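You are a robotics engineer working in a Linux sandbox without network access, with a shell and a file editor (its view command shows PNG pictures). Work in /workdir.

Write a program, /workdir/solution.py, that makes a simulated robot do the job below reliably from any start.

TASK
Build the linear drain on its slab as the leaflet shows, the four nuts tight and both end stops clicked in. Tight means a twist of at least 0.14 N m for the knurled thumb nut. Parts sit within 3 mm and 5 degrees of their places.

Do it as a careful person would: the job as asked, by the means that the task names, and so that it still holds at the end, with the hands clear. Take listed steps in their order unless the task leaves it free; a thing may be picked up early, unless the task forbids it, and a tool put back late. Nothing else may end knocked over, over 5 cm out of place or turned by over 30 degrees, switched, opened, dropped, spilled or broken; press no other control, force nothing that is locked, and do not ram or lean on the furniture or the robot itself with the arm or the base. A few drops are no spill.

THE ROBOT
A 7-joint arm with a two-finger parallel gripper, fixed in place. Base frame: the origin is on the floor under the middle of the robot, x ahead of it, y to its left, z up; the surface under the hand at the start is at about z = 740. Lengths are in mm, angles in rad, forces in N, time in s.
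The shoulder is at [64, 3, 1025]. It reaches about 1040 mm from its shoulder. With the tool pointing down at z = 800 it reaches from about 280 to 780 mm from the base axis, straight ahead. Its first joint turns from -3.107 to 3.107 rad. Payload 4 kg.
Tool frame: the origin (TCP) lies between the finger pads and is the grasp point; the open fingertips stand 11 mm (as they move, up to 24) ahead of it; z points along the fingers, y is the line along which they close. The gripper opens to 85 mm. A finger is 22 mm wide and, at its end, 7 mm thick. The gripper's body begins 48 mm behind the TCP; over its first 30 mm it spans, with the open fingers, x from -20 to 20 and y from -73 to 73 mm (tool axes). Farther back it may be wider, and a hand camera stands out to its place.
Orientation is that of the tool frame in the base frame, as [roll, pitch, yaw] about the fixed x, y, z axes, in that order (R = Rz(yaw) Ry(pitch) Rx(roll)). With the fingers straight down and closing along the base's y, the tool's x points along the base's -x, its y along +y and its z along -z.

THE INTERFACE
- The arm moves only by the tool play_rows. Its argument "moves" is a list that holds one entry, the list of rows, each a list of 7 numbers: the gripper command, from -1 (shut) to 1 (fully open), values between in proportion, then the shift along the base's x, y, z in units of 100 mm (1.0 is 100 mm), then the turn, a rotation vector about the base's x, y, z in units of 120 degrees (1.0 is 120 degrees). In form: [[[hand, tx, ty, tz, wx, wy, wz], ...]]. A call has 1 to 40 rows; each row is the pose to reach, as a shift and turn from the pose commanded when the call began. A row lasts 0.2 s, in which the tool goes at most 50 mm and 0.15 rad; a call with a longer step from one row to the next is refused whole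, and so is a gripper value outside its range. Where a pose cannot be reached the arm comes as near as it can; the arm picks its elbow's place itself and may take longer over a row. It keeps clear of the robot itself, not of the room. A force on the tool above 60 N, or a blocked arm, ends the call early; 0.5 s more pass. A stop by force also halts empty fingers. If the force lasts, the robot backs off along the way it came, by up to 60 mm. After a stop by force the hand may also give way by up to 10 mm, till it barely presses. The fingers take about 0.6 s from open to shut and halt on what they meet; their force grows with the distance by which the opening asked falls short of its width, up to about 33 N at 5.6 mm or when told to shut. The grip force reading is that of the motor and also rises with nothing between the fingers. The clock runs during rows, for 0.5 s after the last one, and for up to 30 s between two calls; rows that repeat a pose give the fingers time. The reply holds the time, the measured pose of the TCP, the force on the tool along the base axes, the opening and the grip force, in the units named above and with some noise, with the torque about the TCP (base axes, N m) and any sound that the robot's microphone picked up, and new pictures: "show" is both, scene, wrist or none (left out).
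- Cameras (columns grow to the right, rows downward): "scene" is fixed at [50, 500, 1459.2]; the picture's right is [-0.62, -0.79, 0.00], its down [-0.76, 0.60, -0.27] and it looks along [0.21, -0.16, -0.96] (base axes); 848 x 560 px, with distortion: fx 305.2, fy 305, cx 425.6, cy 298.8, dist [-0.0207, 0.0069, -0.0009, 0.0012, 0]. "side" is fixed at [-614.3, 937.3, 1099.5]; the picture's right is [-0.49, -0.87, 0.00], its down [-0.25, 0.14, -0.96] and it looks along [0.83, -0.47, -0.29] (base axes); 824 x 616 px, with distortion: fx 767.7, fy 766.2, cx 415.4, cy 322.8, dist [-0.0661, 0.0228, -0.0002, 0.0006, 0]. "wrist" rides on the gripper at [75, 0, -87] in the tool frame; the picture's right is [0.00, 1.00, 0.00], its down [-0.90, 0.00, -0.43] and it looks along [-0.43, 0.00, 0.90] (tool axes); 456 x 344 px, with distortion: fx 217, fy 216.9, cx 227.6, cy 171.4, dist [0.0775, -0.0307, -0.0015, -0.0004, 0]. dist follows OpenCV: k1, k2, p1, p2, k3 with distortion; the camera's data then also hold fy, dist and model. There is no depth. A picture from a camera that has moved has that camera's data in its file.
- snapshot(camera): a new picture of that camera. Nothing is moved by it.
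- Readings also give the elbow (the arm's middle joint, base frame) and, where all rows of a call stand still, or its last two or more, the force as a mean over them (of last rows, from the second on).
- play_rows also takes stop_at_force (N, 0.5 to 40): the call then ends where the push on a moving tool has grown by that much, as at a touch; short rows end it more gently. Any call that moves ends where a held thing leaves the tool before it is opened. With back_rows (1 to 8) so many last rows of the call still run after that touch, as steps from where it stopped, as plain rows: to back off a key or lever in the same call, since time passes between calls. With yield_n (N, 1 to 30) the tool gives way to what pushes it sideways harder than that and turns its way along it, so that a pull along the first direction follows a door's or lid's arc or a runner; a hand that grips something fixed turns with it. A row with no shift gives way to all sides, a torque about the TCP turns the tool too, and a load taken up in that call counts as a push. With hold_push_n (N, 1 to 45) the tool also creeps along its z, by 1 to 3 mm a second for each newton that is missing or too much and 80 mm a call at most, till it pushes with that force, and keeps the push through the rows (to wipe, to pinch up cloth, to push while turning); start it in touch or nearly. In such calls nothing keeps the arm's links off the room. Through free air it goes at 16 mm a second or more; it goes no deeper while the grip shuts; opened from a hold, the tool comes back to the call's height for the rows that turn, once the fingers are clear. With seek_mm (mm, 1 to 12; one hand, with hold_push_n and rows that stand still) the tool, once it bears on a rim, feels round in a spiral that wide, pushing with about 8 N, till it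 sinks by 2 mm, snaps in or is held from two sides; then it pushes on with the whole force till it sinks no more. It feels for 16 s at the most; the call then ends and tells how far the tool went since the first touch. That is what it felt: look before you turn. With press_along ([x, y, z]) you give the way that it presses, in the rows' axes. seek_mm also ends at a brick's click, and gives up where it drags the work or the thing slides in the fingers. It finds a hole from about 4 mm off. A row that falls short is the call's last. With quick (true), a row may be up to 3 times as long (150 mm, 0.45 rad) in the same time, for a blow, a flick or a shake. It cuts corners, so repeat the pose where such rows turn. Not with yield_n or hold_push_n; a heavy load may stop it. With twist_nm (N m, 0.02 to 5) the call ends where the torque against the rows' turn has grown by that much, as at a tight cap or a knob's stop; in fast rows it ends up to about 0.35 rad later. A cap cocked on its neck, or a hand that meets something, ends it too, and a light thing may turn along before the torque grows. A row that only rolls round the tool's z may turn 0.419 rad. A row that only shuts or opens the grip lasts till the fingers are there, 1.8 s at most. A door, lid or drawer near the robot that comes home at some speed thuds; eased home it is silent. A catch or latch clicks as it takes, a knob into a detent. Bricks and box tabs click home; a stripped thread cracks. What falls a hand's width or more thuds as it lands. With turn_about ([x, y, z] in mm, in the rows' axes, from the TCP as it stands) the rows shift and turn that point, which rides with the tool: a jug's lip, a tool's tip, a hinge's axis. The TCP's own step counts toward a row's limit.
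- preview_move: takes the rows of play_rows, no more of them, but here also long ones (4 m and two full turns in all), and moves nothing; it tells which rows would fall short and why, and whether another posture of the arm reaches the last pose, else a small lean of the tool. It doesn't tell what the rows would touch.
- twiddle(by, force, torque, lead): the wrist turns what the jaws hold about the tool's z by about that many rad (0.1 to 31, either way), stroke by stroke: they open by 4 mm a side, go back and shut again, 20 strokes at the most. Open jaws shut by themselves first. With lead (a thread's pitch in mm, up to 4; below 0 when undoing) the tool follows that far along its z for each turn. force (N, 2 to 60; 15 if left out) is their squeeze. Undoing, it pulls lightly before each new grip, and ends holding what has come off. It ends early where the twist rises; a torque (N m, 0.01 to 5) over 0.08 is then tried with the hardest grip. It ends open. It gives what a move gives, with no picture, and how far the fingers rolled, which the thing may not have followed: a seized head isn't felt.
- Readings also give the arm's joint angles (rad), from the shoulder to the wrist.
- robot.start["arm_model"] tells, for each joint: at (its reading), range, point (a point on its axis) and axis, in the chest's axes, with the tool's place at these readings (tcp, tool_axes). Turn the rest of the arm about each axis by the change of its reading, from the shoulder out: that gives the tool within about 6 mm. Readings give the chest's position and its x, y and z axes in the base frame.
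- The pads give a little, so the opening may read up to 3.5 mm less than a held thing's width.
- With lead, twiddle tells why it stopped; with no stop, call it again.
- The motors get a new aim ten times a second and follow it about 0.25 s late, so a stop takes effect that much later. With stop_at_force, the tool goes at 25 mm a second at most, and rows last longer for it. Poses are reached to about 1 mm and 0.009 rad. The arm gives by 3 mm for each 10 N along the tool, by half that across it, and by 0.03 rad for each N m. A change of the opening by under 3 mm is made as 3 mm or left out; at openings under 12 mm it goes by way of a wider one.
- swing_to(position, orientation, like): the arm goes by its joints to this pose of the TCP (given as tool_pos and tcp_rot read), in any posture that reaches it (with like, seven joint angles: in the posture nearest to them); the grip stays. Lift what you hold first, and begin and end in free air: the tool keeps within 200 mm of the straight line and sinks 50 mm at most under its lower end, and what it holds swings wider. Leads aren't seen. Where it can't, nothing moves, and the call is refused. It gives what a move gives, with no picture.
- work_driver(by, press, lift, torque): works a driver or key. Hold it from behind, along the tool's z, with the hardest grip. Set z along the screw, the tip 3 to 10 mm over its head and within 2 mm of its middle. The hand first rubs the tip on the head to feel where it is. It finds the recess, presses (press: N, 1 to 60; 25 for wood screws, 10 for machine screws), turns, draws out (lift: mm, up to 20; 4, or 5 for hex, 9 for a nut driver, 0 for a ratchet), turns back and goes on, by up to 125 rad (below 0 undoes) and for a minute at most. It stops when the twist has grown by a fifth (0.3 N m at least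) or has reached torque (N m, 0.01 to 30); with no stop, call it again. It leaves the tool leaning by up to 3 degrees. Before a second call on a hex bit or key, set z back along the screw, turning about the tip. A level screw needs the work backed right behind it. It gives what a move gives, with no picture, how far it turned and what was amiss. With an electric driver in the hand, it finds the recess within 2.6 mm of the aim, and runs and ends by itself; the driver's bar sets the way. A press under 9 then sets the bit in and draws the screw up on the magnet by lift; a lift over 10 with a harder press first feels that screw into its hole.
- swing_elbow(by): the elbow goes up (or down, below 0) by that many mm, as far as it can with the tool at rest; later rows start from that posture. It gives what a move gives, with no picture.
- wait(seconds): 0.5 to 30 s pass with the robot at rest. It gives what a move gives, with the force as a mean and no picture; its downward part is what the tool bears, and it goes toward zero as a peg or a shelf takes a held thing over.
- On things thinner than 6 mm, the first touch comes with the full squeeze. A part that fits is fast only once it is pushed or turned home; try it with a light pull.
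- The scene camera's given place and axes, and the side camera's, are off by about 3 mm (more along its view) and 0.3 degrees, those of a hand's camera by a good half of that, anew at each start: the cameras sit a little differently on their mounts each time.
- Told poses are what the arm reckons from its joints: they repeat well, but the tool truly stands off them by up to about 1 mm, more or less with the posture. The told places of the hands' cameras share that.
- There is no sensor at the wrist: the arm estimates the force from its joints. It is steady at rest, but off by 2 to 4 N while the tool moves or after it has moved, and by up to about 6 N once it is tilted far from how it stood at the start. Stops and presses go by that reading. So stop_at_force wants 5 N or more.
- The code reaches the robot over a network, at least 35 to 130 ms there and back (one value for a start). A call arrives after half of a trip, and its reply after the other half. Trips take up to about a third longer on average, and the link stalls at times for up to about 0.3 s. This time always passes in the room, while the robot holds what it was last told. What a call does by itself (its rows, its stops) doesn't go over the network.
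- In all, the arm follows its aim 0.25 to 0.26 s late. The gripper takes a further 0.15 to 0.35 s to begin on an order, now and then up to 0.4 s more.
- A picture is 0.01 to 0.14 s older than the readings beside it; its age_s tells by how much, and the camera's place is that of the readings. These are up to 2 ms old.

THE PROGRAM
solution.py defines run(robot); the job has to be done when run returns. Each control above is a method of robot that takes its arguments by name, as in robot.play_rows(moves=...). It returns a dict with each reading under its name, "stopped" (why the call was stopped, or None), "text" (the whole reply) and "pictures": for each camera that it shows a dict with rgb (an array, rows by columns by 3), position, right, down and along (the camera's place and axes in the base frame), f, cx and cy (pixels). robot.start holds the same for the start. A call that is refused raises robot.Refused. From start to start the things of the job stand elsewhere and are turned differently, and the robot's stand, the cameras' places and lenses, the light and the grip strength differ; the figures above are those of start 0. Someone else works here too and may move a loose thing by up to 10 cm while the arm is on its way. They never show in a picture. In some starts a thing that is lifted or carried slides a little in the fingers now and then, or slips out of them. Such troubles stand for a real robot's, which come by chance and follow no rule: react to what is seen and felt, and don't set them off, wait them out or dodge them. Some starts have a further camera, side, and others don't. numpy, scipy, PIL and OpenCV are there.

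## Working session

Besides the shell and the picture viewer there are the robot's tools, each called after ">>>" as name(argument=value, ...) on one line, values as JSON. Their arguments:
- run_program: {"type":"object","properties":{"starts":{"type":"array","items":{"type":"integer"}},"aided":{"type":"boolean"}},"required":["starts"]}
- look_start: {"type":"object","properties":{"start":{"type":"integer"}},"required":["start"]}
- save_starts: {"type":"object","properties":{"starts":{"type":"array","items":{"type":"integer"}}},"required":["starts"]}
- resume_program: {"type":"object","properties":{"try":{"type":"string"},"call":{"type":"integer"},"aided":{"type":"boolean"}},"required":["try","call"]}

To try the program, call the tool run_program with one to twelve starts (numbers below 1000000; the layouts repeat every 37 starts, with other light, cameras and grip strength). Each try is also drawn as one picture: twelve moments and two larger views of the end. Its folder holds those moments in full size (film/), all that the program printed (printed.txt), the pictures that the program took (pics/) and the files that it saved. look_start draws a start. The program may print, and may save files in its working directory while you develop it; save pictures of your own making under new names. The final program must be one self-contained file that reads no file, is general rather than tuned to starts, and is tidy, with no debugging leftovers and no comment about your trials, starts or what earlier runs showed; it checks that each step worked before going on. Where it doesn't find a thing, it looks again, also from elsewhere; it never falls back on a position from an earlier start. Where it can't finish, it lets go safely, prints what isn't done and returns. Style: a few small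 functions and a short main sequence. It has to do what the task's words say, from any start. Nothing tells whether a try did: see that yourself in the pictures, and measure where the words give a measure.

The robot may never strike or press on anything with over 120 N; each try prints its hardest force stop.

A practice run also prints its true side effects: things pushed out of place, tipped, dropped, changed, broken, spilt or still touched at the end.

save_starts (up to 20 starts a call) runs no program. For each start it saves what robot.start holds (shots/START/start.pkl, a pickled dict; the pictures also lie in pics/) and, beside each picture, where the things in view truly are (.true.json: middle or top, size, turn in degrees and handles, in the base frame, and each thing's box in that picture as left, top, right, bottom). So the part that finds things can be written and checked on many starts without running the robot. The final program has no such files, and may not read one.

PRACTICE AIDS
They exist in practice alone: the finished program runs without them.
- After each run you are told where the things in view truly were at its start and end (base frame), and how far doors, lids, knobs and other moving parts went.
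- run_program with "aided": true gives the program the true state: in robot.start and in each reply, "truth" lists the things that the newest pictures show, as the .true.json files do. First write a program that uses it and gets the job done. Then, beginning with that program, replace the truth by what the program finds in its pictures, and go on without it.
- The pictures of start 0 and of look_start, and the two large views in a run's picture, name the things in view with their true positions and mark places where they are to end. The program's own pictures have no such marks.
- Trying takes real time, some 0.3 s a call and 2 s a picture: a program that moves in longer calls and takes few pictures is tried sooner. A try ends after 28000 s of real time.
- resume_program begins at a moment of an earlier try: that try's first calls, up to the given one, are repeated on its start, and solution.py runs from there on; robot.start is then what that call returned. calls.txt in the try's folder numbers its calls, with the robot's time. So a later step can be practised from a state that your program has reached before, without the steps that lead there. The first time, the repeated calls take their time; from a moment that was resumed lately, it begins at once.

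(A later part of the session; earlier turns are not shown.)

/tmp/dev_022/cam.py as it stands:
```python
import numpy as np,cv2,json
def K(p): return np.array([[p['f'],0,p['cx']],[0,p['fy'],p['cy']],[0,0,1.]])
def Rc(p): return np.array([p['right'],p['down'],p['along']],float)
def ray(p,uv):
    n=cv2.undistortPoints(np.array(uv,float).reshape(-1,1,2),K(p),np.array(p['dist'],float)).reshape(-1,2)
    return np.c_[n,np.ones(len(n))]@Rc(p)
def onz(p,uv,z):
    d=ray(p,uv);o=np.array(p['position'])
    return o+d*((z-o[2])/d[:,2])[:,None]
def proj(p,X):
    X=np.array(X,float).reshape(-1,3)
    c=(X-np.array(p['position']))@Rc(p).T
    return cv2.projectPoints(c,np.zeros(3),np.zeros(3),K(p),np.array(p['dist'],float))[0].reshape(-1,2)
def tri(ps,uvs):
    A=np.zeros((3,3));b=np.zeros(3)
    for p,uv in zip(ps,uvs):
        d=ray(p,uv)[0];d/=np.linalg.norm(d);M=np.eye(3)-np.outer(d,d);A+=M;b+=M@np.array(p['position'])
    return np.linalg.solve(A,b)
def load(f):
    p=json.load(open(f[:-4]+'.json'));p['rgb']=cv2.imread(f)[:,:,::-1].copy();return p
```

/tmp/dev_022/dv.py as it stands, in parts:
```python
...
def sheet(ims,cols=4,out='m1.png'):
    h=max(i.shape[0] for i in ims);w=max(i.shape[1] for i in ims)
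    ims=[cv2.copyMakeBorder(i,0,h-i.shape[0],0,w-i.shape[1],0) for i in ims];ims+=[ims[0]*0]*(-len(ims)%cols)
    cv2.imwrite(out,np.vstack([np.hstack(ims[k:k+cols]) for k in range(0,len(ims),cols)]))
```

```bash
cd /workdir/dev; cmp ../solution.py /tmp/final_037.py && echo "solution.py is the one just run"; cat > t81.py <<'E'
import numpy as np
# seal | sleeves | channel | bridges | trap | sieve | carrier | strips
R={185:[(184,524),[(164,623),(84,544),(204,423),(284,503)],(184,524,135),[(234,475,-45),(134,574,135)],(183,524),(183,523),(184,525,135),[(184,524,136),(125,583,135),(242,468,136)]],
186:[(326,382),[(306,481),(426,361),(345,281),(226,401)],(326,382,135),[(276,433,-45),(375,333,-45)],(326,382),(326,383),(326,384,-45),[(269,440,135),(327,383,135),(383,326,-45)]],
187:[(255,523),[(275,423),(234,623),(155,543),(354,503)],(255,523,135),[(305,474,-45),(205,572,-45)],(255,523),(255,523),(255,524,-45),[(255,524,135),(198,580,136),(313,467,135)]],
188:[(290,488),[(191,507),(390,468),(270,587),(311,388)],(290,489,135),[(341,439,-45),(240,538,-45)],(291,489),(290,489),(291,489,135),[(233,546,135),(350,431,135),(291,489,135)]],
189:[(360,417),[(261,437),(381,317),(461,397),(341,517)],(360,417,135),[(310,466,-45),(409,368,-45)],(360,418),(360,418),(359,417,136),[(359,417,136),(418,360,-44),(302,474,136)]],
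190:[(325,523),[(305,623),(345,422),(226,543),(425,503)],(326,524,135),[(276,573,-45),(375,474,-45)],(326,524),(325,524),(326,524,135),[(268,582,135),(384,466,135),(326,525,135)]],
191:[(431,487),[(532,467),(411,587),(330,507),(451,386)],(430,487,-45),[(381,537,-45),(480,438,-45)],(431,487),(430,486),(432,487,135),[(431,487,135),(374,545,135),(489,430,135)]],
192:[(397,453),[(417,352),(297,472),(377,552),(497,432)],(397,453,135),[(446,404,-45),(347,504,-45)],(397,453),(397,452),(397,455,-45),[(454,397,135),(340,512,135),(398,453,-46)]],
193:[(289,489),[(389,469),(309,388),(269,589),(190,508)],(290,488,135),[(339,439,-45),(240,538,-45)],(289,488),(289,488),(290,488,136),[(231,546,136),(290,488,-44),(349,431,136)]],
194:[(290,556),[(189,577),(310,457),(390,537),(270,658)],(290,556,135),[(340,508,135),(240,606,-45)],(290,556),(291,556),(291,557,135),[(233,614,135),(348,500,136),(290,557,136)]],
195:[(290,488),[(190,508),(310,388),(270,588),(390,468)],(290,488,135),[(240,539,-45),(339,439,-45)],(290,489),(289,489),(290,488,135),[(233,546,135),(347,430,135),(290,488,135)]],
196:[(360,558),[(460,539),(341,659),(380,459),(261,579)],(360,558,135),[(311,606,-45),(410,509,135)],(360,558),(360,558),(361,557,136),[(361,558,136),(303,614,136),(419,500,136)]]}
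E
sed -n '/^A=np.array/,$p' t76.py >> t81.py; python3 t81.py | cut -d'|' -f1-3
python3 - <<'E'
import cv2,glob
from dv import sheet
ims=[]
for s in range(185,197):
    f=cv2.imread(sorted(glob.glob(f'/workdir/runs/037_start{s}/pics/*_wrist.png'))[-1])[0:260]
    im=cv2.resize(f,None,fx=1.12,fy=1.12,interpolation=cv2.INTER_CUBIC);cv2.putText(im,str(s),(5,25),0,.8,(0,255,255),2);ims.append(im)
sheet(ims,3)
E
grep -n "open(\|pickle\|truth\|imwrite\|import " ../solution.py
```

```text
solution.py is the one just run
185 | from slab: st1 2.5(-2.5,+0.5) st2 2.4(-1.4,+1.9) | from host: st1 1.4(-1.2,-0.7) trap 1.0(-0.7,-0.7) 
186 | from slab: carr 3.0(-1.9,+2.3) st2 2.7(-2.1,+1.6) | from host: carr 2.0(-1.4,+1.4) st0 1.7(+1.6,-0.7) 
187 | from slab: st2 1.8(-0.5,+1.8) st1 1.3(+1.2,+0.4) | from host: st1 1.7(+1.6,-0.7) carr 1.0(-0.7,+0.7) 
188 | from slab: st1 2.2(+0.5,+2.1) chan 1.6(-1.4,+0.7) | from host: br0 1.6(+1.4,+0.7) chan 1.6(-1.4,+0.7) 
189 | from slab: carr 2.0(-1.4,-1.4) st0 2.0(-1.4,-1.4) | from host: st1 1.5(+0.5,+1.4) seal 1.0(-0.7,-0.7) 
190 | from slab: st2 2.4(-1.1,+2.1) st0 1.7(-0.9,+1.4) | from host: chan 1.5(-0.4,+1.4) st2 1.0(-0.7,+0.7) 
191 | from slab: sieve 1.2(-0.2,-1.2) chan 1.0(-0.9,-0.5) | from host: carr 2.0(+1.4,+1.4) sieve 1.4(+0.0,-1.4) 
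192 | from slab: carr 3.0(-2.1,+2.1) st0 2.7(-2.3,+1.4) | from host: st2 2.2(+2.1,-0.7) carr 2.0(-1.4,+1.4) 
193 | from slab: st2 2.1(+1.4,+1.6) chan 0.9(+0.9,+0.2) | from host: st2 1.5(+0.5,+1.4) st0 1.4(-1.2,-0.7) 
194 | from slab: sieve 1.8(+1.8,+0.0) seal 1.3(+1.1,-0.7) | from host: br0 1.6(-0.7,+1.4) carr 1.4(+0.0,+1.4) 
195 | from slab: br0 1.6(-1.4,+0.7) sieve 1.4(-1.4,+0.0) | from host: br0 1.6(-1.4,+0.7) trap 1.0(-0.7,+0.7) 
196 | from slab: st1 2.6(+2.0,-1.8) br0 2.5(+1.8,-1.8) | from host: br0 1.6(+1.4,-0.7) carr 1.4(+1.4,+0.0) 
slab mean [[-0.14, 0.38], [-0.21, 0.62], [-0.33, 1.03]] sd [[1.15, 1.11], [0.7, 1.03], [1.18, 0.9]]
host mean [[0.18, -0.35], [0.12, -0.12], [-0.01, 0.29]] sd [[0.91, 0.46], [0.86, 0.49], [0.59, 0.73]]
7:from collections import namedtuple
8:from contextlib import suppress
9:from functools import cached_property, lru_cache
10:from itertools import product
12:import cv2
13:import numpy as np
14:from scipy import ndimage
15:from scipy.spatial.transform import Rotation
16:from scipy.stats import qmc
```

View /workdir/dev/m1.png

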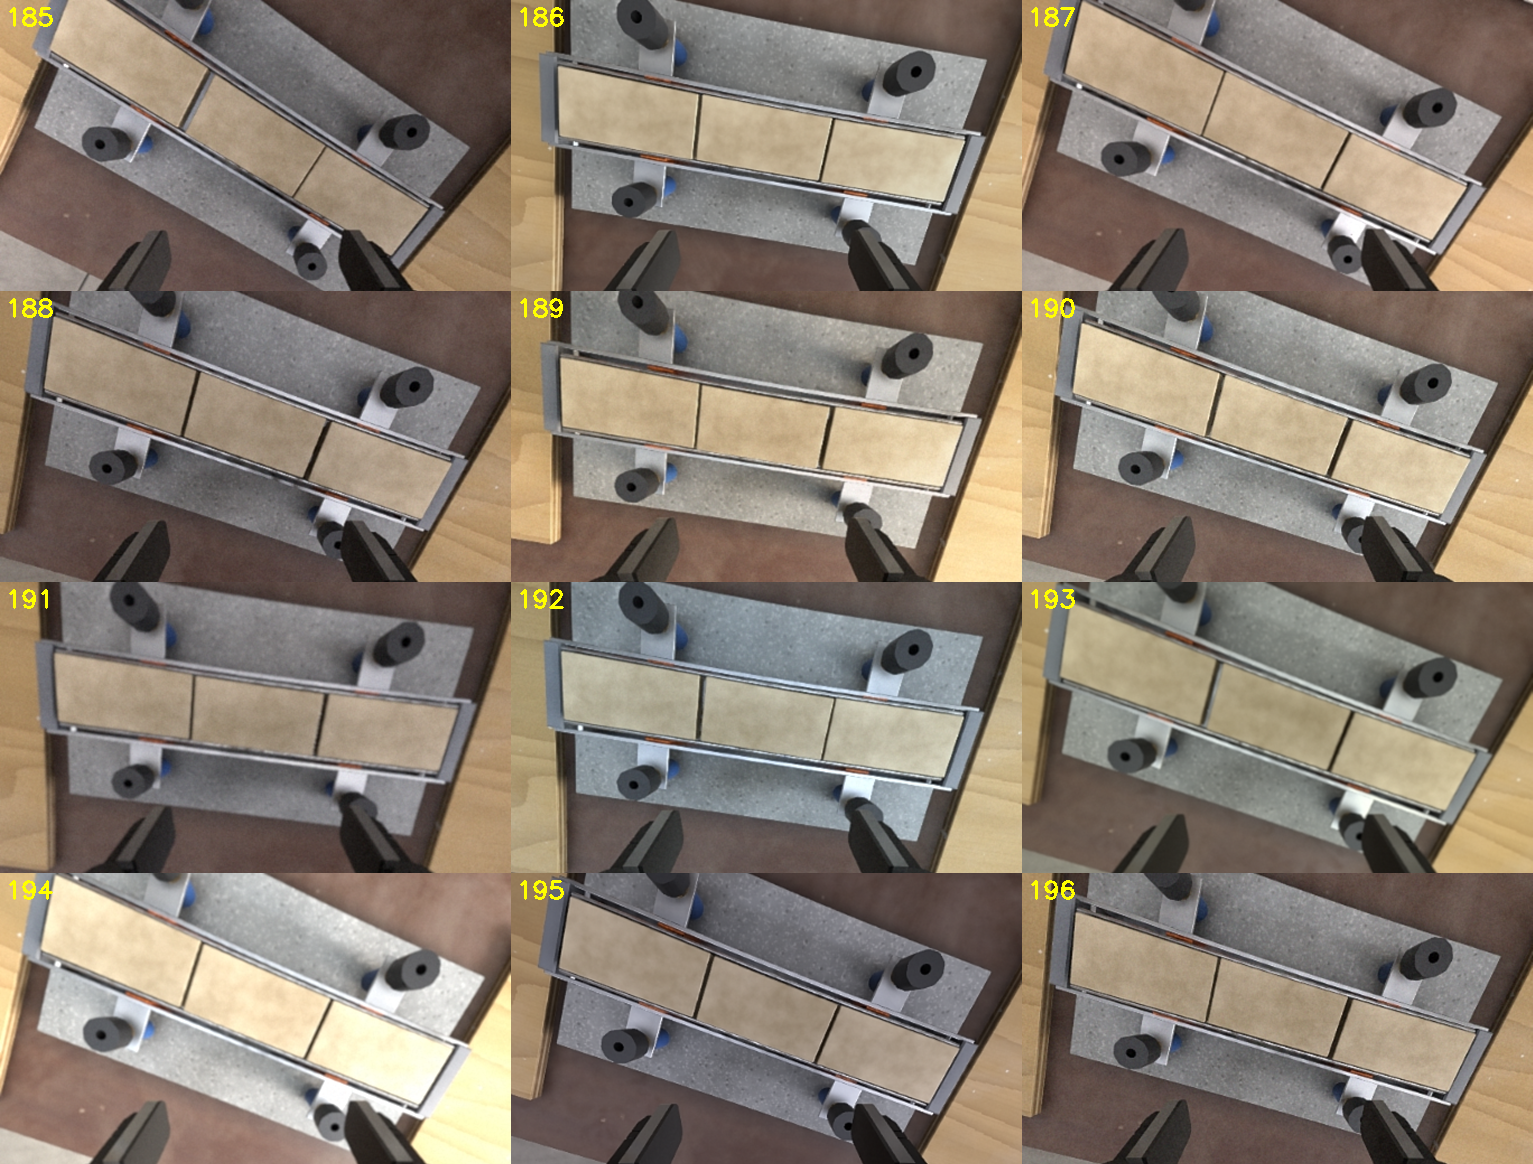

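View /workdir/runs/037_start192/film.png

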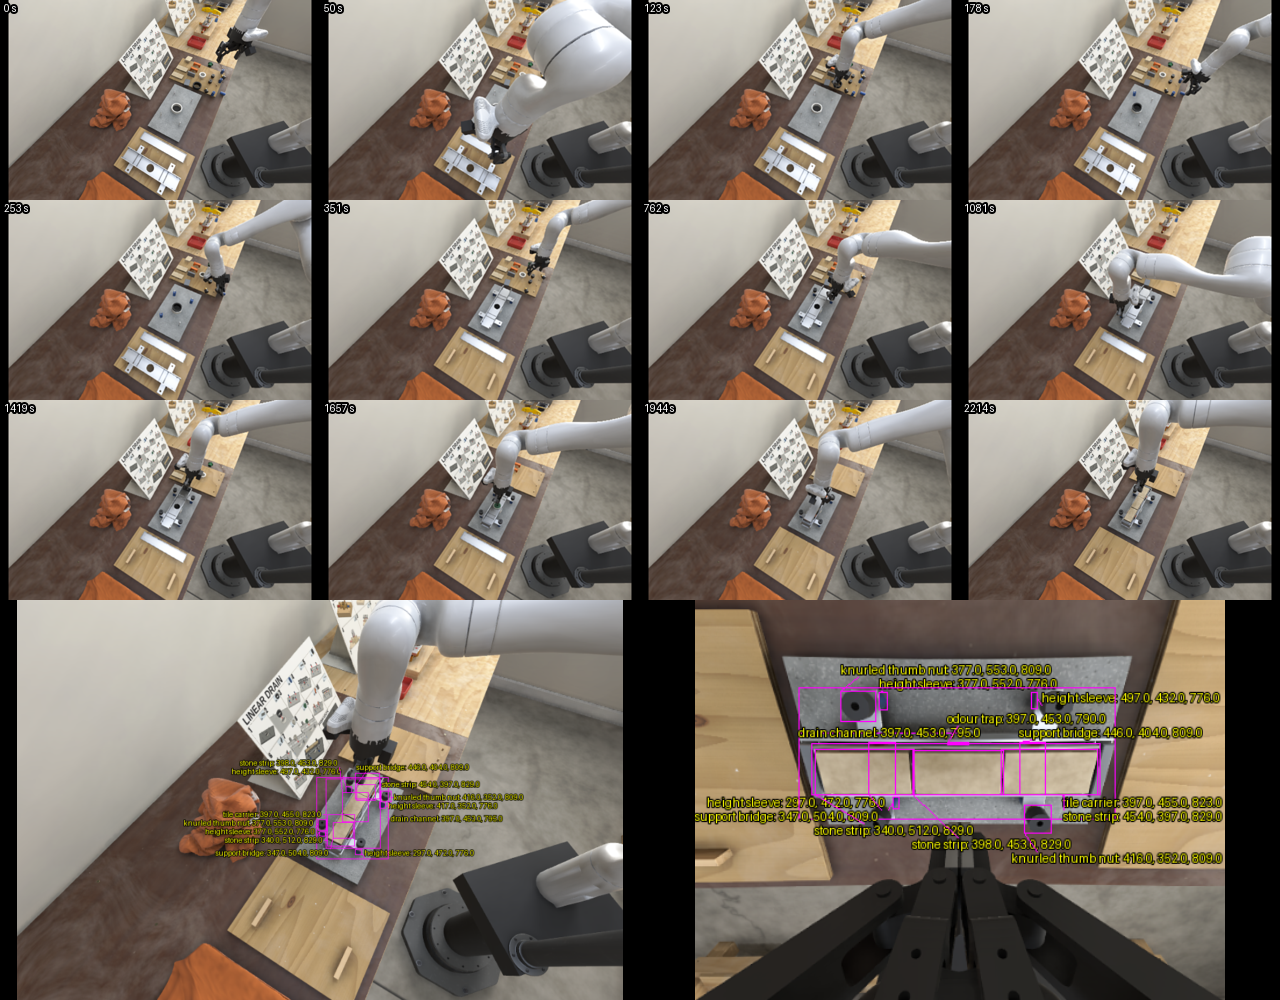

